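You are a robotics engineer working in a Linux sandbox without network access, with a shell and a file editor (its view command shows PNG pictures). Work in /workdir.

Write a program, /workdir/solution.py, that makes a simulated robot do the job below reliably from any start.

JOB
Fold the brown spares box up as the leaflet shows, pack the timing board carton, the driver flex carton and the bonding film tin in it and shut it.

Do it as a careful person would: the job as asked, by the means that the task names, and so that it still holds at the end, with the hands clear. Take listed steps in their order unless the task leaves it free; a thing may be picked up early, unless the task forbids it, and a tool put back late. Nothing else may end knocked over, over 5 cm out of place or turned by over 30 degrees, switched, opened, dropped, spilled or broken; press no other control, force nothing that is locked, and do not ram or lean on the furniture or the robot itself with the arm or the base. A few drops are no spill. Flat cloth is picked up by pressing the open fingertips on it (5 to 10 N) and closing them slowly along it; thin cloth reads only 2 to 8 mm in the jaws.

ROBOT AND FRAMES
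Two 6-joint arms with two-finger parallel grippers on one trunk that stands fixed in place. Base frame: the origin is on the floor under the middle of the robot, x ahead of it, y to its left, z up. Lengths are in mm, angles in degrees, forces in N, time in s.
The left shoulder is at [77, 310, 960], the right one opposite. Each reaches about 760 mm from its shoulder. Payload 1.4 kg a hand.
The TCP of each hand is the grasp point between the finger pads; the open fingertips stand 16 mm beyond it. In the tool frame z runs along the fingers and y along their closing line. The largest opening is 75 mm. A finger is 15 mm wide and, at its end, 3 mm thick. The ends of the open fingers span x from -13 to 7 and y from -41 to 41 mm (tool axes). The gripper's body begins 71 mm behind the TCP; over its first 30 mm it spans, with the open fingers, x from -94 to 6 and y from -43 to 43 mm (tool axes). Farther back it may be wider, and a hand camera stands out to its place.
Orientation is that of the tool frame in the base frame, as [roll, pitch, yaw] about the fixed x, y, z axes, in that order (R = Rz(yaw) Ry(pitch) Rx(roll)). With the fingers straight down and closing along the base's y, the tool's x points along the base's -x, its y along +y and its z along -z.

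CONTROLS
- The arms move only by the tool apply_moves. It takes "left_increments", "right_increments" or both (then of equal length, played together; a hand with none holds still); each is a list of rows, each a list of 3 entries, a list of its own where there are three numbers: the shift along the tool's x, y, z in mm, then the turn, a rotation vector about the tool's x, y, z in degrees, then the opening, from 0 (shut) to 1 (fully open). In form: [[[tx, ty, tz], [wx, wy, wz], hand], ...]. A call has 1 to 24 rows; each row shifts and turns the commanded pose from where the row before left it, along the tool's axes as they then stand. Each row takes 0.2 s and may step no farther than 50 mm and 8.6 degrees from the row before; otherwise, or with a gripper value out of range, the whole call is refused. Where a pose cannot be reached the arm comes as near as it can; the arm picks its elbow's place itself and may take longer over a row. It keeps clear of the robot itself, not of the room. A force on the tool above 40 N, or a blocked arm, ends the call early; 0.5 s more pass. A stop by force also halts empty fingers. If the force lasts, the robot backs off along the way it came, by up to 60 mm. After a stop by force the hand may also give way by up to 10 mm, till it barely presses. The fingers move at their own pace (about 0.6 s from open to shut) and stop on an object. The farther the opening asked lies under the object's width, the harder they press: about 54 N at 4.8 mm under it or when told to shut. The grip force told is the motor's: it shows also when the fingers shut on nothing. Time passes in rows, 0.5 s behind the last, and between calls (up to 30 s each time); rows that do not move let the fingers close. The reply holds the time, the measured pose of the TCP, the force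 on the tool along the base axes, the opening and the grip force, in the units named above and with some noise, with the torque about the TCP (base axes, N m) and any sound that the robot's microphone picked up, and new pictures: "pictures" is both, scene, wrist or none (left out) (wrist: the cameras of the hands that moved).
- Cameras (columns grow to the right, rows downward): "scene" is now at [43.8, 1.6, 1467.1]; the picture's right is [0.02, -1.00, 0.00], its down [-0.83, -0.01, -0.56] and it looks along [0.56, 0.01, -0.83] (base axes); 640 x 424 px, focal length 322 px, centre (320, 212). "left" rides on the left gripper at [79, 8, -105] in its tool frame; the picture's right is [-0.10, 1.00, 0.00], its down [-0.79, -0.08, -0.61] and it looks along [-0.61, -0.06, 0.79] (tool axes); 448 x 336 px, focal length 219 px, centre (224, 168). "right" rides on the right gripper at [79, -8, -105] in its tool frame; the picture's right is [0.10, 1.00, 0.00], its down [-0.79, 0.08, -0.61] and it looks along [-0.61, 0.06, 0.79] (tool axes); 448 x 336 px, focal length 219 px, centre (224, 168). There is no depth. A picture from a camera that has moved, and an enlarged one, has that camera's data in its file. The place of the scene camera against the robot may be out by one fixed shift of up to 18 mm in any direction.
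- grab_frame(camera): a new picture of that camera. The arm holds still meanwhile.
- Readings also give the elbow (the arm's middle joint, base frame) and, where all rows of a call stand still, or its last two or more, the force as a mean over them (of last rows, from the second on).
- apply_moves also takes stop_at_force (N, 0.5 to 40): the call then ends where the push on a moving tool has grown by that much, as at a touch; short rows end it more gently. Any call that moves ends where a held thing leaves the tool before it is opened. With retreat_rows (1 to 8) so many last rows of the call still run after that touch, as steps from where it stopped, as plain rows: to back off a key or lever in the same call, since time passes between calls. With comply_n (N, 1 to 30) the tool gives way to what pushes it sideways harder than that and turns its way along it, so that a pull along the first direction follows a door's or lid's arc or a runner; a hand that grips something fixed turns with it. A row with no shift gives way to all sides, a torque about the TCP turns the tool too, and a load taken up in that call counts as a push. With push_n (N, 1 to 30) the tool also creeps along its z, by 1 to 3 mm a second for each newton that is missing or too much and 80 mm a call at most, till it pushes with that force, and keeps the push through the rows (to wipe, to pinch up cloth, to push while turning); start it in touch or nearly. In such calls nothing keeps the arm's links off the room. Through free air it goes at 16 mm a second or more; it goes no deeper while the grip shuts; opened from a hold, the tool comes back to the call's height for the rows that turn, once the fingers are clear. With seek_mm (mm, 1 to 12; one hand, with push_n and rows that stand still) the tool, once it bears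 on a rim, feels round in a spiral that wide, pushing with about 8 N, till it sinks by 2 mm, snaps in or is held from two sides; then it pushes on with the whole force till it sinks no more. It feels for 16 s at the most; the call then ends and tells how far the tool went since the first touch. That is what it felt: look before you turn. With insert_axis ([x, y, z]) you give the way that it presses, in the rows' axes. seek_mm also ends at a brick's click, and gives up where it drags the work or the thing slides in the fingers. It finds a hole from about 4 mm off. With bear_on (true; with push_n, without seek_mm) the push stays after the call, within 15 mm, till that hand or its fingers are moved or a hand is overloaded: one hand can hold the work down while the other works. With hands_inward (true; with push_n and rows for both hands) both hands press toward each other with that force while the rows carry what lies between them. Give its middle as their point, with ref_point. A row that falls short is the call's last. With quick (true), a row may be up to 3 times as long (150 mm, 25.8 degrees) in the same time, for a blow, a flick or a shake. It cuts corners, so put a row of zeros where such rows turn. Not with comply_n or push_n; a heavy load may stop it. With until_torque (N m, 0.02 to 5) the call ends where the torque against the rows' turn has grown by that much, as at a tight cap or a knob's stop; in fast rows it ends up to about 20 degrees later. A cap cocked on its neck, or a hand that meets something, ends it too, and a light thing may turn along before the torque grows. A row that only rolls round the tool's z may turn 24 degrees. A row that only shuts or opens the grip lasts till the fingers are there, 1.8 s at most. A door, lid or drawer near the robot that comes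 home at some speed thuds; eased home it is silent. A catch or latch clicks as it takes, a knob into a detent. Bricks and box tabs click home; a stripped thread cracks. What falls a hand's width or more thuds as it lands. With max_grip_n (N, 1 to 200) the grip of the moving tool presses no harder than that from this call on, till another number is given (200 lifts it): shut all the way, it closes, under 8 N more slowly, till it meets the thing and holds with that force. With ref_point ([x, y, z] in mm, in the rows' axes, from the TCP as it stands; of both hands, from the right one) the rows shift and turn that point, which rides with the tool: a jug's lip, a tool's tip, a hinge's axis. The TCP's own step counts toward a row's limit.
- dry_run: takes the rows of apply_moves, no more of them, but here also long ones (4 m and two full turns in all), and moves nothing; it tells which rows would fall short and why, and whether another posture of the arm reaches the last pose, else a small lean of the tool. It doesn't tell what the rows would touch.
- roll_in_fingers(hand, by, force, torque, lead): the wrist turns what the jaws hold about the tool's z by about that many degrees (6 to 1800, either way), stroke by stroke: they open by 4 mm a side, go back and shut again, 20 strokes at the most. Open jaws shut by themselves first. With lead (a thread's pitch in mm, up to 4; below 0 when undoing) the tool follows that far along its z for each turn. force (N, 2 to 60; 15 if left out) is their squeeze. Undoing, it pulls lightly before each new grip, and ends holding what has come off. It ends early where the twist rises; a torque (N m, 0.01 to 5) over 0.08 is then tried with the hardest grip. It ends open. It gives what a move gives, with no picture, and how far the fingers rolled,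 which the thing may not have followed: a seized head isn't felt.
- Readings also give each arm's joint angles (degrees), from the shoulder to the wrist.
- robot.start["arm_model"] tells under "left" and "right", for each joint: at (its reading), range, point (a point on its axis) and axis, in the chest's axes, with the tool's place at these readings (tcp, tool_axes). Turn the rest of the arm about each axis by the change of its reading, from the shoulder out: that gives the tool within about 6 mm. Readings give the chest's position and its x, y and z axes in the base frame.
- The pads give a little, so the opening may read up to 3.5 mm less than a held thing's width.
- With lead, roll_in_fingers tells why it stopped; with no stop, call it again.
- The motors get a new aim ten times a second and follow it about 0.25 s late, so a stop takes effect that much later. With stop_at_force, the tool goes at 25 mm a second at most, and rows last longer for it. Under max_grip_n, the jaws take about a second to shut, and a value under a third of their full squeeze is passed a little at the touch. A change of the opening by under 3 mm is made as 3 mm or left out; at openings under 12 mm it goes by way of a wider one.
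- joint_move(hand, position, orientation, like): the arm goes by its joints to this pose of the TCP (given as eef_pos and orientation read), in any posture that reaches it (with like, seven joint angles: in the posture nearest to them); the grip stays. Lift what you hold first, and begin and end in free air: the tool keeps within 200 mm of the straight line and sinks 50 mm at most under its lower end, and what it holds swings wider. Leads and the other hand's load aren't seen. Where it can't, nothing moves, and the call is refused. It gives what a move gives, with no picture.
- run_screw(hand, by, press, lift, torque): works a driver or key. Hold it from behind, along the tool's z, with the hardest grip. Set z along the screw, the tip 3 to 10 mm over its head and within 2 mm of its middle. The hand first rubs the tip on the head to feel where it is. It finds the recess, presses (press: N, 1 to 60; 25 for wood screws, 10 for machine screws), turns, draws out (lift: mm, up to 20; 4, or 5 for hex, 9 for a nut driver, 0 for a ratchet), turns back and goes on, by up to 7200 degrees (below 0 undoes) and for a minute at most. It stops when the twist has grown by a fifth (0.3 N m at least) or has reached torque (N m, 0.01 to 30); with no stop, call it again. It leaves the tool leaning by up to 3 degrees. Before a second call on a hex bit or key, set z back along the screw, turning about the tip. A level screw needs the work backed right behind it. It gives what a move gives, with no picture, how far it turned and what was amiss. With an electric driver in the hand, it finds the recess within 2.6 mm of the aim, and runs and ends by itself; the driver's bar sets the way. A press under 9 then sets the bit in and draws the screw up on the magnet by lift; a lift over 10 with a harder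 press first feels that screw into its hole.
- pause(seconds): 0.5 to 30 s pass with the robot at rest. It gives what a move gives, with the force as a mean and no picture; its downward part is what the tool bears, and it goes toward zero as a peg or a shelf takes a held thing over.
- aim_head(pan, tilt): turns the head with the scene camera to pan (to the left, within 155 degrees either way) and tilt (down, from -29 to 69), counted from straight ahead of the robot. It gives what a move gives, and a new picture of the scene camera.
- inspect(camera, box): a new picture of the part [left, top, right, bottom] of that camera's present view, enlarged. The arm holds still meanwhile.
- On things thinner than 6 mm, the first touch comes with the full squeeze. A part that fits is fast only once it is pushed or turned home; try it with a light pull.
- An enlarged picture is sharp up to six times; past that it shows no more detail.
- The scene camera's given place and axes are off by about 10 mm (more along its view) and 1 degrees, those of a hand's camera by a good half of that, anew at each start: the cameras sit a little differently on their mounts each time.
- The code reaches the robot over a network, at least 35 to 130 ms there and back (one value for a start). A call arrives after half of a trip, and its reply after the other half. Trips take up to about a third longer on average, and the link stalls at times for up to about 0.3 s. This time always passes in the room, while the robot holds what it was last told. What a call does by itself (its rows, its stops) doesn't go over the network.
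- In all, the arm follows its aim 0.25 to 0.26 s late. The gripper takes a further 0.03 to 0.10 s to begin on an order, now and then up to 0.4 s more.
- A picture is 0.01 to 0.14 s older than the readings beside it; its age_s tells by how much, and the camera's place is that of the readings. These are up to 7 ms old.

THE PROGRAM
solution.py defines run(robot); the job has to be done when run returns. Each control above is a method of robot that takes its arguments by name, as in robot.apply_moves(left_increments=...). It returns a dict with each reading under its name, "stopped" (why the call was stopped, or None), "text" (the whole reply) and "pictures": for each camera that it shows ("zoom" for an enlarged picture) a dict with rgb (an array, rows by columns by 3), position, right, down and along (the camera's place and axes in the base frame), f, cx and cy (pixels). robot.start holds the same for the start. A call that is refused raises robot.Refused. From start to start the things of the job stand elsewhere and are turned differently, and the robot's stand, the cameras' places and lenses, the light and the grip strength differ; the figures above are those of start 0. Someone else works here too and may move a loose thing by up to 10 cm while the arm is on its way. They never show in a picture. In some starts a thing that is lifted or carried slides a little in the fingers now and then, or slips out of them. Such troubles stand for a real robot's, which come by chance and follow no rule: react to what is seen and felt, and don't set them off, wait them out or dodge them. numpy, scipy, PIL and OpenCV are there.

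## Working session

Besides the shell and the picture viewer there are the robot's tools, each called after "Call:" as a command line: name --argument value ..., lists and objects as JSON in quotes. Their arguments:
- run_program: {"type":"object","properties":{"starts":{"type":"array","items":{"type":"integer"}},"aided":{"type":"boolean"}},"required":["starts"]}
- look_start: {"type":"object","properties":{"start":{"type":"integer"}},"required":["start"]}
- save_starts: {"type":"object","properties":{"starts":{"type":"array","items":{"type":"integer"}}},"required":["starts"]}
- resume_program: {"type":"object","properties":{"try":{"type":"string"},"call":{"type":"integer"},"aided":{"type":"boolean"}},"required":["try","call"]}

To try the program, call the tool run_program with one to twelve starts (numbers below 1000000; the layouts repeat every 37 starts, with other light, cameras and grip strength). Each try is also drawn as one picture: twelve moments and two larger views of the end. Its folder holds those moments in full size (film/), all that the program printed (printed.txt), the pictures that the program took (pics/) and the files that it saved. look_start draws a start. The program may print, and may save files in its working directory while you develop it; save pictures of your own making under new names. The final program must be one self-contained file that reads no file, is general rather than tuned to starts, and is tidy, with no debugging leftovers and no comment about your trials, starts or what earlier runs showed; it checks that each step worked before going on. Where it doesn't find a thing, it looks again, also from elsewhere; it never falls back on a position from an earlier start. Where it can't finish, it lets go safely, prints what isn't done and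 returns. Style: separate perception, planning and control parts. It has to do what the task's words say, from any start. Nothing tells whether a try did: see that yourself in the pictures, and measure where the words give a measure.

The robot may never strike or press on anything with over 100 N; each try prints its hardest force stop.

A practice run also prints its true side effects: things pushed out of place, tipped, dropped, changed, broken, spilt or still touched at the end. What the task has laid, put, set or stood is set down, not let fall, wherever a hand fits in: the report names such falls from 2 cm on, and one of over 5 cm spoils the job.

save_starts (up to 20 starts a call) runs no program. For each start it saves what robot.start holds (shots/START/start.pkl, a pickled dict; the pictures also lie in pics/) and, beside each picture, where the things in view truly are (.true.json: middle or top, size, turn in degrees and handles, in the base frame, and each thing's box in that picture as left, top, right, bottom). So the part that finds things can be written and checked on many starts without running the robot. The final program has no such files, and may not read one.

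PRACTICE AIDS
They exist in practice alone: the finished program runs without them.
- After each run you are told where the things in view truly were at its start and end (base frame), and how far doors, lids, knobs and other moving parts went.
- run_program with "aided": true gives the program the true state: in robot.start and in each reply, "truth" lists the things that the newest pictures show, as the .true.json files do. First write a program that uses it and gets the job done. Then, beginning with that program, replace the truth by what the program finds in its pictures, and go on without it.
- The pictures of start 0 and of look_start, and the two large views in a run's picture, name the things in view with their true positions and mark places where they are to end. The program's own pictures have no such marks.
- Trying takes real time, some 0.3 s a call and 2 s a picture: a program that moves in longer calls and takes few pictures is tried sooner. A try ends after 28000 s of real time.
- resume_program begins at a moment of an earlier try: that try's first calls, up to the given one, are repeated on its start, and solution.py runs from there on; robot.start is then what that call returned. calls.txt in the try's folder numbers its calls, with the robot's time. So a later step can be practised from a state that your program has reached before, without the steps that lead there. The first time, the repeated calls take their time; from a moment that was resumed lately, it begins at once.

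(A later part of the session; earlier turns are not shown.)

```bash
cd /workdir; cat src/job.py dev/h.py dev/ops.py
```

```text
from plan import *

# =============================================================================
# The job
# =============================================================================

BENCH_HEIGHT = 740.0    # a first guess; the blank's size in the pictures corrects it


def levelled(pose):
    return frame(rot(Z, yaw_of(pose)), pose[:3, 3])


class Job:
    def __init__(self, robot):
        self.rig = Rig(robot)
        self.arms = self.rig.arms
        self.table = BENCH_HEIGHT
        self.box = None
        self.table_edge = 250.0
        self.sightings = {LEFT: [], RIGHT: []}

    def go(self, poses, opening=None, height=90):
        """Takes hands through free air, at this height over the table or more, to their poses, given by side."""
        self.rig.play({side: transit(self.arms[side], pose, self.table + height, opening)
                       for side, pose in poses.items()})

    def park(self, *sides, height=90):
        self.go({side: parking_pose(side, self.table) for side in sides}, height=height)

    def find_blank(self):
        view = self.rig.scene_view()
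        rough, share = search_blank(view, self.table)
        camera, _, fitting = locate_camera(view, rough, (8, 5, 3, 2, 2))
        seen = view.pose @ inverse(camera) @ rough
        close = self.rig.close_view(apply(seen, BLANK_RIM.points))
        camera, _, fitting = locate_camera(close, seen, (8, 5, 3, 2, 2))
        seen = view.pose @ inverse(camera) @ seen
        self.box = levelled(seen)
        self.table = self.box[2, 3]
        self.rig.head_error = self.box @ inverse(seen)
        view.pose = self.rig.head_error @ view.pose

    def find_again(self, rim):
        view = self.rig.close_view(apply(self.box, np.vstack([rim.points + 15 * rim.normals])))
        self.box, share = locate_box(view, self.box, rim)
        return share

    def find_blank_again(self):
        self.box, _ = search_blank(self.rig.scene_view(), self.table)
        return self.find_again(BLANK_RIM)

    def calibrate(self, side):
        arm = self.arms[side]
        for k, pose in enumerate(survey_poses(arm, side, self.box)):
            self.go({side: pose}, height=70)
            camera, covariance, fitting = locate_camera(self.rig.hand_view(side), self.box)
            if fitting > 90:
                self.sightings[side].append((arm.reading, arm.command, camera, covariance))
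                if k in (0, 2):
                    arm.calibrate(self.sightings[side])
        print(arm.calibrate(self.sightings[side]))

    def drag(self, target):
        """Slides the blank to the target under a fingertip of each hand."""
        boxes = [slid(self.box, target, part) for part in np.linspace(0, 1, 7)]
        stroke = drag_stroke(self.arms, boxes, self.table_edge)
        self.go({side: shift(Z * 25) @ poses[0] for side, poses in stroke.items()}, 0)
        steps = {}
        for side, poses in stroke.items():
            steps[side] = [Step(shift(Z * 5) @ poses[0], point=TIP), Step(poses[0], push=-Z * 7)]
            for first, last in zip(poses, poses[1:]):
                way = last[:3, 3] - first[:3, 3]
                steps[side].append(Step(last, push=7 * (0.45 * way / max(length(way), 1.0) - Z)))
            steps[side] += [Step(push=-Z * 2), Step(shift(Z * 20) @ poses[-1], push=np.zeros(3))]
        self.rig.move_both(steps, stride=12)
        self.box = target
import sys,pickle,time; sys.path.insert(0,'/workdir/src')
from job import *
np.set_printoptions(precision=1,suppress=True,linewidth=200)
SHORT={'left':'L','right':'R','front':'f','back':'b','ear':'ear','wall':'','side':'side'}
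class Spy:
    def __init__(s,robot,n=0,truth=None):
        s.robot=robot; s.start=robot.start; s.n=n; s.truth=truth or {}; s.Refused=robot.Refused; s.see(robot.start)
    def see(s,r):
        for t in r.get('truth',None) or []: s.truth[t['name'].replace('brown spares box ','')]=t
        ex=[f'{k}: {v}' for k,v in r.items() if k not in ('text','stopped','truth','pictures','clock','arm_model','taken') and not k.startswith(('left','right','chest','head','stops so far','stopped')) and 'of its own' not in k]
        if ex or r.get('stopped'): print('  !!',s.n,r.get('stopped') or '',ex)
        return r
    def __getattr__(s,name):
        def f(*a,**k):
            s.n+=1
            r=s.see(getattr(s.robot,name)(*a,**k))
            if 'left_joint angles' in r:
                with open('log.txt','a') as f:
                    f.write(f"{s.n} {name} t={r['clock']} rows={len(k.get('left_increments',k.get('right_increments',[])))} {ang(True)}\n")
                    for side,arm in J.arms.items():
                        if arm.hand+'_increments' in k or name!='apply_moves':
                            q=joint_angles(r,arm.hand); f.write(f"    {arm.hand} q{q} strain{arm.command-q} F{-np.array(r[arm.hand+'_contact_force'])} w{r[arm.hand+'_grip_width']}\n")
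                with open('text.txt','a') as f: f.write(f"--- {s.n}\n"+r['text'][:r['text'].find('truth')]+'\n')
            return r
        return f
def begin(robot,path=None):
    global J
    if path is None: J=Job(Spy(robot))
    else:
        J,n,truth=pickle.load(open('../'+path+'.pkl','rb')); J.rig.robot=Spy(robot,n,truth)
    return J
def save(name):
    sp=J.rig.robot; J.rig.robot=None; rp=J.rig.reply; J.rig.reply={k:v for k,v in rp.items() if k!='pictures'}
    pickle.dump((J,sp.n,sp.truth),open(name+'.pkl','wb')); J.rig.robot=sp; print('saved',name,'call',sp.n)
_LAST={}
def ang(full=False):
    return ' '.join(''.join(SHORT.get(w,w) for w in k.split())+'=%d'%round(t['now']) for k,t in J.rig.robot.truth.items() if 'now' in t and abs(t['now'])>0.7 and (full or abs(t['now']-_LAST.get(k,0))>1.5 or 'side' not in k and 'ear' not in k) and not (not full and _LAST.update({k:t['now']})))
def tbox():
    t=J.rig.robot.truth['brown spares box']; return np.array([*t['centre'],t['yaw'],t['tilt']])
def tip(side,pt=TIP): return apply(inverse(J.box)@J.arms[side].pose,pt)
def frc(side): return -J.box[:3,:3].T@J.rig.force(side)
def rep(tag,*sides):
    print(tag,*[f'{tip(s,J.arms[s].goal.point)} F{frc(s)} w{J.rig.reply[HANDS[s]+"_grip_width"]:.1f}' for s in sides],ang(),tbox())
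def zoom(name,half=130,at=(0,0,20)):
    v=J.rig.close_view(apply(J.box,np.array(at)+np.array([[-half,0,0],[half,0,0]]))); cv2.imwrite(f'z_{name}.png',v.rgb[...,::-1]); keep(name,v); return v
def keep(name,v): pickle.dump((v,J.box,dict(J.rig.robot.truth),[a.pose for a in J.arms.values()]),open(f'v_{name}.pkl','wb'))
def snap(name,side):
    v=J.rig.hand_view(side); cv2.imwrite(f'z_{name}.png',v.rgb[...,::-1]); keep(name,v); return v

def ctip(C,s): return apply(inverse(C)@J.arms[s].pose,TIP)
def crep(tag,C,*sides):
    print(tag,*[f'{ctip(C,s)} F{-C[:3,:3].T@J.rig.force(s)}' for s in sides],ang(),tbox()[[0,1,3,4]])
def pick(s,make,opts):
    o=[(ease(J.arms[s],[x.pose for x in make(f)],J.arms[s].chain.zero)[0],f) for f in opts]; print('  ease',HANDS[s],[(round(float(m),1),f) for m,f in o]); return max(o)[1]
def choose(make,opts,cost=lambda o:0):
    o=[(min(ease(J.arms[x[0]],[y.pose for y in make(*x[1:])],J.arms[x[0]].chain.zero)[0],14)-cost(x),x) for x in opts]
    m,x=max(o); print('  choice',round(float(m),1),x); return x

def _segd(a,b,c,d):
    t=np.linspace(0,1,12)[:,None]; P=a+(b-a)*t; Q=c+(d-c)*t
    return np.linalg.norm(P[:,None]-Q[None],axis=2).min()
def _caps(ch,q):
    pose,p,ax=ch.links(q); T=lambda v:apply(pose,v)
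    return [(p[2],p[3],45),(p[3],p[4],55),(p[4],p[5],50),(p[5],T([-44,0,-96]),47),(T([-21,0,-70]),T([0,0,0]),16),(T([79,0,-105]),T([30,0,-120]),18)]
def gap(ql,qr):
    A=_caps(J.arms[LEFT].chain,ql);B=_caps(J.arms[RIGHT].chain,qr)
    G=np.array([[_segd(a[0],a[1],b[0],b[1])-a[2]-b[2] for b in B] for a in A])
    return round(G.min()),tuple(map(int,np.unravel_index(G.argmin(),G.shape)))
def cgap(): return gap(J.arms[LEFT].command,J.arms[RIGHT].command)
from h import *
SIDES=(LEFT,RIGHT)
def look(j,rim=SPINE_RIM):
    j.park(*[s for s in SIDES if length(j.arms[s].aim[:3,3]-parking_pose(s,j.table)[:3,3])>5] or [LEFT]); j.rig.scene_view(); sh=j.find_again(rim,); print('look %.2f'%sh,j.box[:2,3],round(yaw_of(j.box),1),ang(),tbox()[[0,1,3,4]])
def jrep(tag,j,s,K,finger=OUTER):
    a=j.arms[s]; R=(inverse(K.crease)@a.pose)[:3,:3]
    print(' ',tag,K.place(a.pose,finger,j.rig.width(s)),'tilt %.0f w %.1f'%(np.degrees(np.arctan2(R[0,2],-R[2,2])),j.rig.width(s)),'F',-K.crease[:3,:3].T@j.rig.force(s),ang(),tbox()[[0,1,3,4]],cgap())
def holder(j,s,spot,away,lean=30):
    place=apply(j.box,[*spot,CARD]); a=j.box[:3,:3]@np.r_[away,0]/length(away)
    def make(hd,l): return [Step(tool_at(rot(np.cross(Z,a),l)@upright(rot(Z,hd)@a),place))]
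    _,hd,l=choose(make,[(s,hd,lean) for hd in (90,-90,45,-45,0)],lambda x:abs(abs(x[1])-90)/15)
    return make(hd,l)[0].pose
def press_steps(pose,push):
    return [Step(shift(Z*5)@pose,0,point=TIP),Step(shift(Z*-3)@pose),Step(pose,push=push)]
def unpress_steps(pose,up=50):
    return [Step(shift(Z*-2)@pose,push=np.zeros(3)),Step(shift(Z*up)@pose)]
def fold(j,s,name,L,spot,along=0,d=24,end=(-22,20),lo=30,push=6):
    g=j.rig; C=j.box@crease_frame(name,along); out=C[:3,0]
    def make(f,l):
        K=Jaws(C,f,l); return [K.step(INNER,-d,CARD,-4,75),K.step(INNER,-d,CARD,24,60),K.step(OUTER,L+8,0,-lo,50),K.step(OUTER,*end,-lo,50)]
    _,f,lean=choose(make,[(s,f,l) for f in (1,-1) for l in (0,15,-15)],lambda x:abs(x[2])/2)
    K=Jaws(C,f,lean); H=holder(j,-s,spot,-(j.box[:3,:3].T@out)[:2])
    j.go({s:K.step(INNER,-d,20,-4,75).pose,-s:shift(Z*55-70*out)@H},None,height=65)
    g.move_both({s:[K.step(INNER,-d,9,-4,75)],-s:[Step(opening=0)]}); g.settle(s,within=2)
    g.move(s,K.step(INNER,-d,0,-4,75),K.step(INNER,-d,CARD,-4,75,(0,-14)),stride=4); jrep('down',j,s,K)
    w=d+L
    g.move(s,K.step(INNER,-d,CARD,-4,w,(0,-14),w-14),max_grip_n=6); w=g.width(s); jrep('closed',j,s,K)
    g.move(s,K.step(INNER,-d,CARD,-3,w,(-3,-21),w-18),max_grip_n=14)
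    g.move(s,K.step(INNER,-d,CARD,24,w-6,(-3,-21),w-18),turn=6); jrep('lifted',j,s,K)
    g.move(s,K.step(INNER,-d,CARD,22,75,(0,-12)),K.step(INNER,-d,CARD+6,10,75),K.step(OUTER,L+12,8,-lo,60),turn=6)
    w=42
    g.move_both({s:[K.step(OUTER,L+10,4,-lo,w)],-s:[Step(shift(Z*12)@H)]}); jrep('ready',j,s,K)
    g.move(-s,*press_steps(H,3*out-20*Z),stride=4)
    g.move(s,K.step(OUTER,L+8,-1,-lo,w),K.step(OUTER,L-3,-1,-lo,w,(-push,0)),stride=5); jrep('touch',j,s,K)
    g.move(s,K.step(OUTER,.8*L,8,-lo,w,(-push,1)),K.step(OUTER,.5*L,.45*L,-8,w,(-push,0)),stride=5); jrep('scooped',j,s,K)
    g.move(s,K.step(OUTER,0,.55*L,3,w,(-push+1,0)),stride=8); jrep('upright',j,s,K)
    g.move(s,K.step(OUTER,*end,-3,w,(-push-1,-3)),stride=8); jrep('over',j,s,K)
    g.move(s,K.step(OUTER,12,30,-5,w),K.step(OUTER,30,60,-10,w),stride=10); jrep('off',j,s,K)
    g.move(-s,Step(push=-Z*8),*unpress_steps(H),stride=50)
def ears(j,side,ts=76,e=17,r=36):
    g=j.rig; s=side; a=j.arms[s]
    H=holder(j,-s,(-s*50,0),(-s,0)); first=True
    for name,end in (('back ear',1),('front ear',-1)):
        def E(phi,opening=0,out=0,push=0):
            flat=tool_at(np.column_stack([-end*Y,np.cross(-side*X,-end*Y),-side*X]),np.array([side*(129.7-e+out),end*(65.8+r),CARD/2]))
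            P=j.box@panel_poses({('side',side):ts,(name,side):phi})[name,side]
            return Step(P@flat,opening,P[:3,2]*push,TIP)
        ok=[p for p in range(0,161,5) if ease(a,[E(p).pose],a.chain.zero)[0]>3]; p0,top=ok[0],ok[-1]; print(name,side,p0,top)
        if first:
            j.go({s:E(p0,out=35).pose,-s:shift(Z*50)@H},None,height=65); g.move_both({s:[E(p0,60,out=35)],-s:[Step(opening=0)]})
            g.move(-s,*press_steps(H,-12*Z),stride=10); first=False
        else: j.go({s:E(p0,out=35).pose},60,height=65)
        g.move(s,E(p0,60),stride=10); g.move(s,E(p0,0),max_grip_n=25); w=g.width(s); print('  pinched',w,ang())
        g.move(s,*[E(p,push=1) for p in np.linspace(p0,top,22)[1:]],turn=7.5); print('  top',g.width(s),ang(),tbox())
        g.move(s,*[E(p) for p in np.linspace(top,85,11)[1:]],turn=7.5)
        g.move(s,E(85,18),E(85,18),E(85,18,out=45),stride=12); print('  off',ang(),tbox())
    g.move(-s,*unpress_steps(H),stride=50)
def prise(j,s,K,L,d=24,P=22,lat=2,S=11,tilt=24):
    g=j.rig
    g.move(s,K.step(INNER,-d,9,-3,75)); g.settle(s,within=2)
    g.move(s,K.step(INNER,-d,0,-3,75),K.step(INNER,-d,CARD,-3,75,(0,-P)),stride=4); jrep('down',j,s,K)
    w=d+L
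    g.move(s,K.step(INNER,-d,CARD,-3,w,(0,-P),w-14),max_grip_n=S); w=g.width(s); jrep('closed',j,s,K)
    g.move(s,K.step(INNER,-d,CARD,3,w,(-lat,-P),w-14),K.step(INNER,-d,CARD,tilt,w-6,(-lat,-P),w-14),turn=6); jrep('lifted',j,s,K)
    g.move(s,K.step(INNER,-d,CARD,tilt-2,75,(0,-12)),K.step(INNER,-d,CARD+8,10,75),turn=6)
def lean_pose(place,heading,lean_to,lean):
    return tool_at(rot(np.cross(Z,lean_to),lean)@upright(heading),place)
def hold_pose(j,spot,heading,lean_to,lean):
    B=j.box[:3,:3]; return lean_pose(apply(j.box,[*spot,CARD]),B@rot(Z,heading)@X,B@rot(Z,lean_to)@X,lean)
def raise_front(j,s=RIGHT,lo=20,f=-1,hold=((-15,10),225,135,32)):
    g=j.rig; B=j.box[:3,:3]; a=j.arms[s]
    K=Jaws(j.box@crease_frame('top',f*18),f,0); F=Jaws(j.box@crease_frame('front',f*5),f,0); out=F.crease[:3,0]
    H=hold_pose(j,*hold)
    j.go({s:K.step(INNER,-21,20,-3,75).pose,-s:shift(Z*70+B@(-s*150*X+30*Y))@H},75,height=75)
    prise(j,s,K,48.5,d=21,tilt=29); w=42
    g.move_both({s:[F.step(OUTER,102,14,-lo,60),F.step(OUTER,100,4,-lo,w)],-s:[Step(shift(Z*60)@H,0),Step(shift(Z*12)@H)]}); jrep('ready',j,s,F)
    g.move(-s,*press_steps(H,3*out-20*Z),stride=4)
    g.move(s,F.step(OUTER,99,-1,-lo,w),F.step(OUTER,92,-1,-lo,w,(-6,0)),stride=5); jrep('touch',j,s,F)
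    g.move(s,F.step(OUTER,88,12,-lo,w,(-6,3)),F.step(OUTER,76,38,-lo,w,(-5,1)),stride=6); jrep('scooped',j,s,F)
    g.move(s,F.step(OUTER,47,62,-12,w,(-3,0)),F.step(OUTER,10,74,-8,w,(-3,0)),stride=8); jrep('upright',j,s,F)
    g.move(s,F.step(OUTER,-10,72,-8,w,(-4,-2)),stride=8); jrep('over',j,s,F)
    g.move(s,F.step(OUTER,25,90,-8,w),F.step(OUTER,45,110,-8,w),stride=10); jrep('off',j,s,F)
    return F,H
def roll(j,F,H,s=RIGHT,t=-8):
    g=j.rig
    g.move(s,F.step(INNER,75,105,t,0),F.step(INNER,72,58,t,0),stride=15)
    g.move(s,F.step(INNER,35,68,t,0,(-3,0)),F.step(INNER,3,80,t,0,(-4,0)),stride=8); jrep('r up',j,s,F,INNER)
    g.move(s,F.step(INNER,-20,72,t,0,(-5,-3)),F.step(INNER,-31,55,t,0,(-2,-6)),stride=6); jrep('r over',j,s,F,INNER)
    g.move(-s,Step(push=-Z*8),*unpress_steps(H,70),Step(shift(Z*70+j.box[:3,:3]@(-s*120*X))@H),stride=50)
    g.move(s,F.step(INNER,-32,50,8,0,(0,-6)),F.step(INNER,-32,46,8,48,(0,-6)),stride=6); jrep('r open',j,s,F,INNER); zoom('open')
    g.move(s,F.step(INNER,-29,30,0,40,(2,-6)),stride=5); jrep('r down',j,s,F,INNER)
    g.move(s,F.step(INNER,-25,16,0,30,(2,-3)),stride=5); jrep('r down2',j,s,F,INNER); zoom('down')
    g.move(s,F.step(0,-3,14,0,0),max_grip_n=30); jrep('r shut',j,s,F,INNER)
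    g.move(s,F.step(0,-3,14,0,0),max_grip_n=200); jrep('r shut2',j,s,F,INNER)
def slide(j,s,grip,target,opening=40):
    """grip: tool pose in the box frame"""
    g=j.rig; up=shift(-Z*45)
    j.go({s:j.box@grip@up},opening,height=65); g.move(s,Step(j.box@grip,point=TIP),stride=12); g.move(s,Step(opening=0),max_grip_n=25); print('slide w',g.width(s))
    g.move(s,*[Step(slid(j.box,target,p)@grip) for p in np.linspace(0,1,6)[1:]],stride=12,turn=4); j.box=target
    g.move(s,Step(opening=opening),Step(),Step(),Step(j.box@grip@up),stride=12)
def side_grip(side,ts=72,facing=-1):
    flat=tool_at(np.column_stack([facing*Y,np.cross(-side*X,facing*Y),-side*X]),np.array([side*(131.7-22),0,CARD/2]))
    return panel_poses({('side',side):ts})['side',side]@flat
def kangle(j,s,K,finger=OUTER):
    x,z=K.place(j.arms[s].pose,finger,j.rig.width(s)); return np.degrees(np.arctan2(z-CARD/2,x))
def set_side(j,s,goal=147,hold=20):
    g=j.rig; C=j.box@crease_frame(('side',s),0); out=C[:3,0]; w=42
    def make(f,l):
        K=Jaws(C,f,l); return [K.step(OUTER,30,30,-10,w),K.step(OUTER,-25,20,-3,w)]
    _,f,lean=choose(make,[(s,f,0) for f in (1,-1)])
    K=Jaws(C,f,lean); H=holder(j,-s,(-s*45,0),(-s,0))
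    j.go({s:K.step(OUTER,30,60,-10,w).pose,-s:shift(Z*55)@H},None,height=75)
    g.move_both({s:[K.step(OUTER,28,30,-8,w)],-s:[Step(opening=0)]})
    g.move(-s,*press_steps(H,3*out-15*Z),stride=4)
    g.move(s,K.step(OUTER,0,30,3,w,(-4,0)),K.step(OUTER,-24,24,-3,w,(-7,-3)),stride=8); jrep('over %.0f'%kangle(j,s,K),j,s,K)
    for pz in range(14,33,3):
        g.move(s,K.step(OUTER,-28,21,-3,w,(-7,-pz))); th=kangle(j,s,K); jrep('push %d %.0f'%(pz,th),j,s,K)
        if th>goal: break
    g.note(g.robot.pause(seconds=hold)); jrep('held %.0f'%kangle(j,s,K),j,s,K)
    g.move(s,K.step(OUTER,-22,24,-3,w,(-4,-2)),K.step(OUTER,12,32,-5,w),K.step(OUTER,28,60,-8,w),stride=10); print('     rest',ang(True))
    g.move(-s,Step(push=-Z*8),*unpress_steps(H),stride=50)
def wall_grip(side,y,facing,lean=0,out=0,z=CARD):
    return tool_at(rot(Y,side*out)@rot(X,-lean)@upright(facing*Y),np.array([side*86.5,y,z+6*abs(sin(lean))]))
def take_wall(j,s,y=0,facing=-1,press=15,side=None,lean=0,out=0):
    g=j.rig; G=wall_grip(side or s,y,facing,lean,out)
    j.go({s:j.box@shift(Z*65)@G},36,height=68); g.move(s,Step(j.box@shift(Z*8)@G,point=TIP),stride=15); g.move(s,Step(opening=0),max_grip_n=25)
    print('  wall w',g.width(s),ang())
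    if press: g.move(s,Step(j.box@G,push=-Z*press),max_grip_n=40)
    return G
def leave_wall(j,s,G):
    g=j.rig; g.move(s,Step(j.box@shift(Z*2)@G,push=np.zeros(3)),Step(opening=30),Step(),Step(),Step(j.box@shift(Z*65)@G),stride=20)
def set_side2(j,s,gain=10,hold=18,along=0,lean=0,w=42):
    g=j.rig; K=Jaws(j.box@crease_frame(('side',s),along),-s,lean)
    j.go({s:K.step(OUTER,30,60,-10,w).pose},w,height=65)
    g.move(s,K.step(OUTER,28,30,-8,w))
    g.move(s,K.step(OUTER,0,30,3,w,(-4,0)),K.step(OUTER,-24,24,-3,w,(-7,-3)),stride=8); ref=kangle(j,s,K); jrep('over %.0f'%ref,j,s,K)
    pz=14; t0=g.reply['clock']
    while g.reply['clock']<t0+hold:
        g.move(s,K.step(OUTER,-26,21,-3,w,(-6,-pz)),Step(),Step(),Step()); got=kangle(j,s,K)-ref; print('   ',pz,round(got,1),ang())
        pz=np.clip(pz+(1.5 if got<gain-2 else -4 if got>gain-1 else 0),4,20)
    g.move(s,K.step(OUTER,-22,24,-3,w,(-4,-2)),K.step(OUTER,12,32,-5,w),K.step(OUTER,22,65,-5,w),stride=10); print('     rest',ang(True))
def ear_step(j,name,side,phi,opening=0,out=0,push=0,ts=93,e=19,r=36,off=0,lean=15):
    end=1 if name=='back ear' else -1
    flat=tool_at(np.column_stack([-end*Y,np.cross(-side*X,-end*Y),-side*X])@rot(Y,-lean),np.array([side*(129.7-e+out),end*(65.8+r),CARD/2+off]))
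    P=j.box@panel_poses({('side',side):ts,(name,side):phi})[name,side]
    return Step(P@flat,opening,P[:3,2]*push,TIP)
def ear_range(j,name,side):
    a=j.arms[side]; E=lambda p:ear_step(j,name,side,p).pose
    lo=min(p for p in range(-10,81,5) if p==80 or ease(a,[E(x) for x in range(80,p-1,-5)],a.chain.zero)[0]>5)
    hi=max(p for p in range(80,161,5) if p==80 or ease(a,[E(x) for x in range(80,p+1,5)],a.chain.zero)[0]>2)
    return lo,hi
def ears2(j,s,now=-18):
    g=j.rig
    for name in ('back ear','front ear'):
        E=lambda *a,**k:ear_step(j,name,s,*a,**k)
        p0,top=ear_range(j,name,s); off=-35*np.tan(np.radians(p0-now)); print(name,s,p0,top)
        j.go({s:E(p0,out=35,off=off,r=30).pose},46,height=65)
        g.move(s,E(p0,46,off=off,r=30),stride=10); g.move(s,E(p0,24,r=33),E(p0,12),stride=8,max_grip_n=25); g.move(s,Step(opening=0)); print('  pinched',g.width(s),ang())
        g.move(s,*[E(p,push=1) for p in np.linspace(p0,top,22)[1:]],turn=7.5); print('  top',ang())
        if top<158: g.note(g.robot.pause(seconds=12))
        g.move(s,*[E(p) for p in np.linspace(top,85,11)[1:]],turn=7.5)
        g.move(s,E(85,18),E(85,18),E(85,18,out=45),stride=12); print('  off',ang())
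def carry(j,s,G,target,press=15):
    g=j.rig; U=shift(Z*2)
    g.move(s,Step(j.box@U@G,push=np.zeros(3)),*[Step(slid(j.box,target,p)@U@G) for p in np.linspace(0,1,6)[1:]],stride=12,turn=4); j.box=target
    g.settle(s)
    if press: g.move(s,Step(j.box@G,push=-Z*press),max_grip_n=40)
def hold(j,s,H,push):
    j.go({s:H@shift(-Z*65)},0,height=68); j.rig.move(s,Step(H@shift(-Z*6),point=TIP),stride=15); j.rig.move(s,*press_steps(H,push)[1:],stride=4)
def unhold(j,s,H):
    j.rig.move(s,Step(push=-Z*8),Step(shift(Z*-2)@H,push=np.zeros(3)),Step(shift(Z*4)@H),Step(H@shift(-Z*70)),stride=25)
def base_hold(j,s,x=35,lean=32,y=0,heading=270): return hold_pose(j,(s*x,y),heading,90-90*s,lean)
def set_both(j,drop=4.5,hold=18,t=-15,first=13):
    g=j.rig; K={s:Jaws(j.box@crease_frame(('side',s),0),-s,0) for s in SIDES}
    both=lambda f,**k:g.move_both({s:f(s,lambda x,z,p=(0,0):K[s].step(0,x,z,t,0,p)) for s in SIDES},**k)
    at=lambda s:K[s].place(j.arms[s].pose,0,0)
    j.go({s:K[s].step(0,42,60,t,0).pose for s in SIDES},0,height=65)
    both(lambda s,S:[S(38,32)]); g.settle(*SIDES,within=2)
    both(lambda s,S:[S(22,32,(-1,0)),S(4,33,(-4,0)),S(-20,27,(-7,-3))],stride=8); ref={s:at(s) for s in SIDES}; print('  over',ref,ang(),tbox(),cgap())
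    pz={s:first for s in SIDES}; t0=g.reply['clock']
    while g.reply['clock']<t0+hold:
        both(lambda s,S:[S(-22,24,(-6,-pz[s])),Step(),Step(),Step()]); got={s:ref[s][1]-at(s)[1] for s in SIDES}; print('   ',[(float(pz[s]),at(s)-ref[s]) for s in SIDES],ang())
        for s in SIDES: pz[s]=np.clip(pz[s]+(1.5 if got[s]<drop-1 else -4 if got[s]>drop-.3 else 0),4,20)
    both(lambda s,S:[S(-18,27,(-4,-2)),S(14,34),S(26,65)],stride=10); print('     rest',ang(True),tbox())
def lid_hold(j,s): return base_hold(j,s,72,30,150)
def front2(j,G,s=RIGHT,f=-1,lo=22,along=20,lean=-15):
    g=j.rig; F=Jaws(j.box@crease_frame('front',along),f,lean); h=-s; out=F.crease[:3,0]; S=lambda x,z,t,p=(0,0):F.step(INNER,x+2.7,z,t,0,p)
    up=turn_about(np.array([0,279.,0]),X,-4.5)@turn_about(np.array([-86.5,0,0]),Y,-6)
    j.go({s:S(112,40,-lo).pose},0,height=65)
    g.move_both({h:[Step(j.box@up@G,push=np.zeros(3))],s:[S(108,2,-lo)]},stride=10); g.settle(s,within=2); jrep('lifted',j,s,F); zoom('lifted',at=(0,-80,0))
    g.move_both({h:[Step(push=out*1),Step(push=out*5)],s:[S(84,2,-lo,(-1,0)),S(83,2,-lo,(-6,0))]},stride=8); jrep('under',j,s,F); print(tip(h))
    g.move_both({h:[Step(j.box@shift(Z*2)@G,push=5*out-4*Z),Step(j.box@G,push=-20*Z+4*out)],s:[S(83,5,-lo,(-6,3)),S(82,10,-lo,(-6,4))]},stride=5); jrep('down',j,s,F); print(tip(h))
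    g.move(s,S(68,36,-lo,(-5,2)),stride=6); jrep('scooped',j,s,F)
    g.move(s,S(47,64,-12,(-3,0)),S(10,78,-8,(-3,0)),stride=8); jrep('upright',j,s,F)
    return F
def roll2(j,F,s=RIGHT):
    g=j.rig; S=lambda x,z,t,p=(0,0),w=0:F.step(INNER,x,z,t,w,p)
    g.move(s,S(-5,82,-5,(-6,0)),stride=8); jrep('r up',j,s,F,INNER)
    g.move(s,S(-22,76,0,(-6,-3)),stride=6); jrep('r 45',j,s,F,INNER)
    g.move(s,S(-33,58,0,(-2,-7)),stride=6); jrep('r 80',j,s,F,INNER)
    g.move(s,S(-35,48,0,(0,-9)),stride=6); jrep('r 90',j,s,F,INNER); zoom('flat')
    g.move(s,S(-35,44,8,(0,-9),50),stride=6); jrep('r open',j,s,F,INNER)
    g.move(s,S(-32,30,0,(2,-8),44),stride=5); jrep('r down',j,s,F,INNER)
    g.move(s,S(-25,18,0,(2,-4),34),stride=5); jrep('r down2',j,s,F,INNER); zoom('down')
    g.move(s,F.step(0,-3,14,0,0),max_grip_n=30); jrep('r shut',j,s,F,INNER)
    g.move(s,F.step(0,-3,14,0,0),max_grip_n=200); jrep('r shut2',j,s,F,INNER)
def follow(j,h,G):
    p=j.arms[h].pose; R=(p@inverse(G))[:3,:3]; R=rot(Z,yaw_of(R)); o=p[:3,3]-R@G[:3,3]; j.box=frame(R,[*o[:2],j.table])
    print('  follow',j.box[:2,3],round(yaw_of(j.box),1),tbox())
def roll3(j,G,s=RIGHT,f=-1,along=20,lean=-15):
    g=j.rig; follow(j,-s,G); F=Jaws(j.box@crease_frame('front',along),f,lean); j.F=F
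    S=lambda x,z,t,p=(0,0),w=58,o=None:F.step(INNER,x,z,t,w,p,o)
    g.move(s,*[S(10-w/5,79,-8+w/20,(-3,0),w) for w in np.linspace(0,58,9)[1:]],stride=8); jrep('r open',j,s,F,INNER)
    g.move(s,S(-10,80,-3,(-6,0)),stride=8); jrep('r up',j,s,F,INNER)
    g.move(s,S(-24,72,0,(-6,-4)),stride=6); jrep('r 45',j,s,F,INNER)
    g.move(s,S(-36,56,-5,(-4,-7)),stride=6); jrep('r 80',j,s,F,INNER)
    g.move(s,S(-38,49,-15,(-3,-8)),stride=6); jrep('r 90',j,s,F,INNER); zoom('flat')
    g.move(s,S(-38,49,-15,(-3,-8),44,30),Step(),max_grip_n=4); jrep('r close',j,s,F,INNER)
    g.move(s,S(-38,46,-15,(-3,-12),42,20),S(-36,38,-12,(-3,-12),40,20),stride=3); jrep('r down',j,s,F,INNER)
    g.move(s,S(-30,24,-5,(-2,-6),32,10),stride=4); jrep('r down2',j,s,F,INNER); zoom('down')
    g.move(s,F.step(0,-3,16,0,0,(-2,0)),stride=5,max_grip_n=15); jrep('r shut',j,s,F,INNER)
    g.move(s,F.step(0,-3,14,0,0),max_grip_n=200); jrep('r shut2',j,s,F,INNER)
    return F
def roll4(j,G,s=RIGHT,f=-1,along=20,lean=-15):
    g=j.rig; follow(j,-s,G); F=Jaws(j.box@crease_frame('front',along),f,lean); j.F=F
    S=lambda x,z,t,p=(0,0),w=58,o=None:F.step(INNER,x,z,t,w,p,o)
    g.move(s,*[S(10-w/5,73,-8+w/20,(-3,0),w) for w in np.linspace(0,54,9)[1:]],stride=8); jrep('r open',j,s,F,INNER)
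    g.move(s,S(-8,75,-3,(-7,0),54),stride=8); jrep('r up',j,s,F,INNER)
    g.move(s,S(-20,69,0,(-7,-5),54),stride=6); jrep('r 45',j,s,F,INNER)
    g.move(s,S(-31,55,-5,(-5,-9),54),stride=6); jrep('r 80',j,s,F,INNER)
    g.move(s,S(-33,49,-15,(-4,-9),54),stride=6); jrep('r 90',j,s,F,INNER)
    g.move(s,S(-33,49,-15,(-3,-9),40,26),Step(),max_grip_n=4); jrep('r close',j,s,F,INNER)
    g.move(s,S(-32,44,-15,(-3,-12),38,20),stride=3); jrep('r down',j,s,F,INNER)
    g.move(s,S(-24,32,-8,(-2,-6),28,10),stride=4); jrep('r down2',j,s,F,INNER)
    return F
def top_press(j,h,x=55,lean=30,y=-65.3): return shift(Z*46)@hold_pose(j,(h*x,y),270,90-90*h,lean)
def lid_split(e): return {'back':min(e*.88,90),'lid':e-min(e*.88,90)}
def lid_finger(j,s,e,push=(0,0),off=0,out=0,k=.25,lean=40,y=180):
    P=j.box@panel_poses(lid_split(e))['lid']
    R=j.box[:3,:3]@rot(X,k*e)@rot(Y,s*lean)@upright(-Y)
    c=max(0,cos((1-k)*e)); depth=14*c/np.tan(np.radians(lean))+6.5-2.5*c
    return Step(tool_at(R,apply(P,[s*(105+out),y,-depth-off])),0,P[:3,:3]@[-s*push[0],0,push[1]],TIP)
def raise_lid(j,G,s=RIGHT,top=145):
    g=j.rig; h=-s; L=lambda *a,**k:lid_finger(j,s,*a,**k); up=shift(Z*27)
    rp=lambda t:print(' ',t,tip(s),frc(s),ang(),tbox(),cgap())
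    def raised(st): st.pose=up@st.pose; return st
    j.go({s:shift(Z*50)@L(0,out=32).pose},0,height=65)
    g.move_both({h:[Step(up@j.box@G,push=np.zeros(3))],s:[raised(L(0,out=32))]},stride=10); g.settle(s,h,within=2); rp('lifted')
    g.move(s,raised(L(0,(2,0))),stride=8); rp('under'); zoom('under',at=(60,170,20))
    g.move_both({h:[Step(j.box@shift(Z*3)@G),Step(j.box@G,push=-20*Z)],s:[L(11,(2.5,1.5)),L(14,(2.5,2.5))]},stride=5); rp('down')
    g.move(s,*[L(e,(2.5*max(0,1-e/80),2.5)) for e in range(20,61,10)],stride=12); rp('60')
    g.move(s,*[L(e,(0,2.5)) for e in range(70,101,10)],stride=12); rp('100'); zoom('100',at=(0,70,100))
    g.move(s,*[L(e,(0,3)) for e in np.linspace(110,top,5)],stride=10); rp('top')
    g.move(s,*[L(e) for e in np.linspace(top,65,9)[1:]],L(65,out=45),stride=15); rp('off')
UP={'back':52,'lid':38}
def wing_step(j,s,phi,opening=0,out=0,push=0,lid=UP,lean=25,r=26,y=208,facing=1):
    flat=tool_at(np.column_stack([facing*s*X,np.cross(-Y,facing*s*X),-Y])@rot(Y,-lean),np.array([s*(82+r),y+out,CARD/2]))
    P=j.box@panel_poses({**lid,('wing',s):phi})['wing',s]
    return Step(P@flat,opening,P[:3,2]*push,TIP)
def wing(j,s,rest,top=160,hold=12):
    g=j.rig; W=lambda *a,**k:wing_step(j,s,*a,**k); rp=lambda t:print(' ',t,'w',g.width(s),frc(s),ang(),tbox(),cgap())
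    j.go({s:W(0,out=45,lid=rest).pose},60,height=215)
    g.move(s,W(0,60,lid=rest),stride=12); g.move(s,W(0,14,lid=rest),max_grip_n=25); g.move(s,Step(opening=0)); rp('pinched'); zoom('pinch%d'%s,at=(0,100,100))
    g.move(s,W(0),*[W(p) for p in np.linspace(0,top,23)[1:]],turn=7.5); rp('top'); zoom('wing%d'%s,at=(0,100,100))
    g.note(g.robot.pause(seconds=hold))
    g.move(s,*[W(p) for p in np.linspace(top,92,10)[1:]],W(92,lid=rest),turn=7.5)
    g.move(s,W(92,20,lid=rest),Step(),W(92,20,out=45,lid=rest),stride=12); rp('off')
def flap_step(j,s,phi,lid,opening=0,out=0,x=0,facing=1,lean=0,r=17):
    flat=tool_at(np.column_stack([facing*X,np.cross(-Y,facing*X),-Y])@rot(Y,-lean),np.array([x,241.8+r+out,CARD/2]))
    return Step(j.box@panel_poses({**lid,'flap':phi})['flap']@flat,opening,np.zeros(3),TIP)

def latch(j,G,F,s=RIGHT):
    g=j.rig; h=-s; R=lambda t:jrep(t,j,s,F,INNER)
    g.move(s,F.step(0,-6,24,0,0,(-2,0)),stride=5,max_grip_n=40); g.move(s,Step()); R('40')
    g.move(s,F.step(0,-5,22,0,0,(0,-5)),max_grip_n=12); leave_wall(j,h,G)
    x,z=F.place(j.arms[s].pose,0,0); H=top_press(j,h,62,22,y=-69-x)
    g.move(h,Step(H@shift(-Z*25),0),stride=15); g.move(h,Step(H@shift(-Z*8),point=TIP)); g.settle(h)
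    g.move(h,Step(shift(-Z*2)@H),Step(push=22*(H[:3,2]-Z)/2),stride=3); R('pressed')
    g.move(s,F.step(0,x,22,0,0),F.step(0,x,22,0,16),Step()); R('opened')
    unhold(j,h,H); g.move(s,F.step(0,x,22,0,30),F.step(0,x,70,0,30))
```

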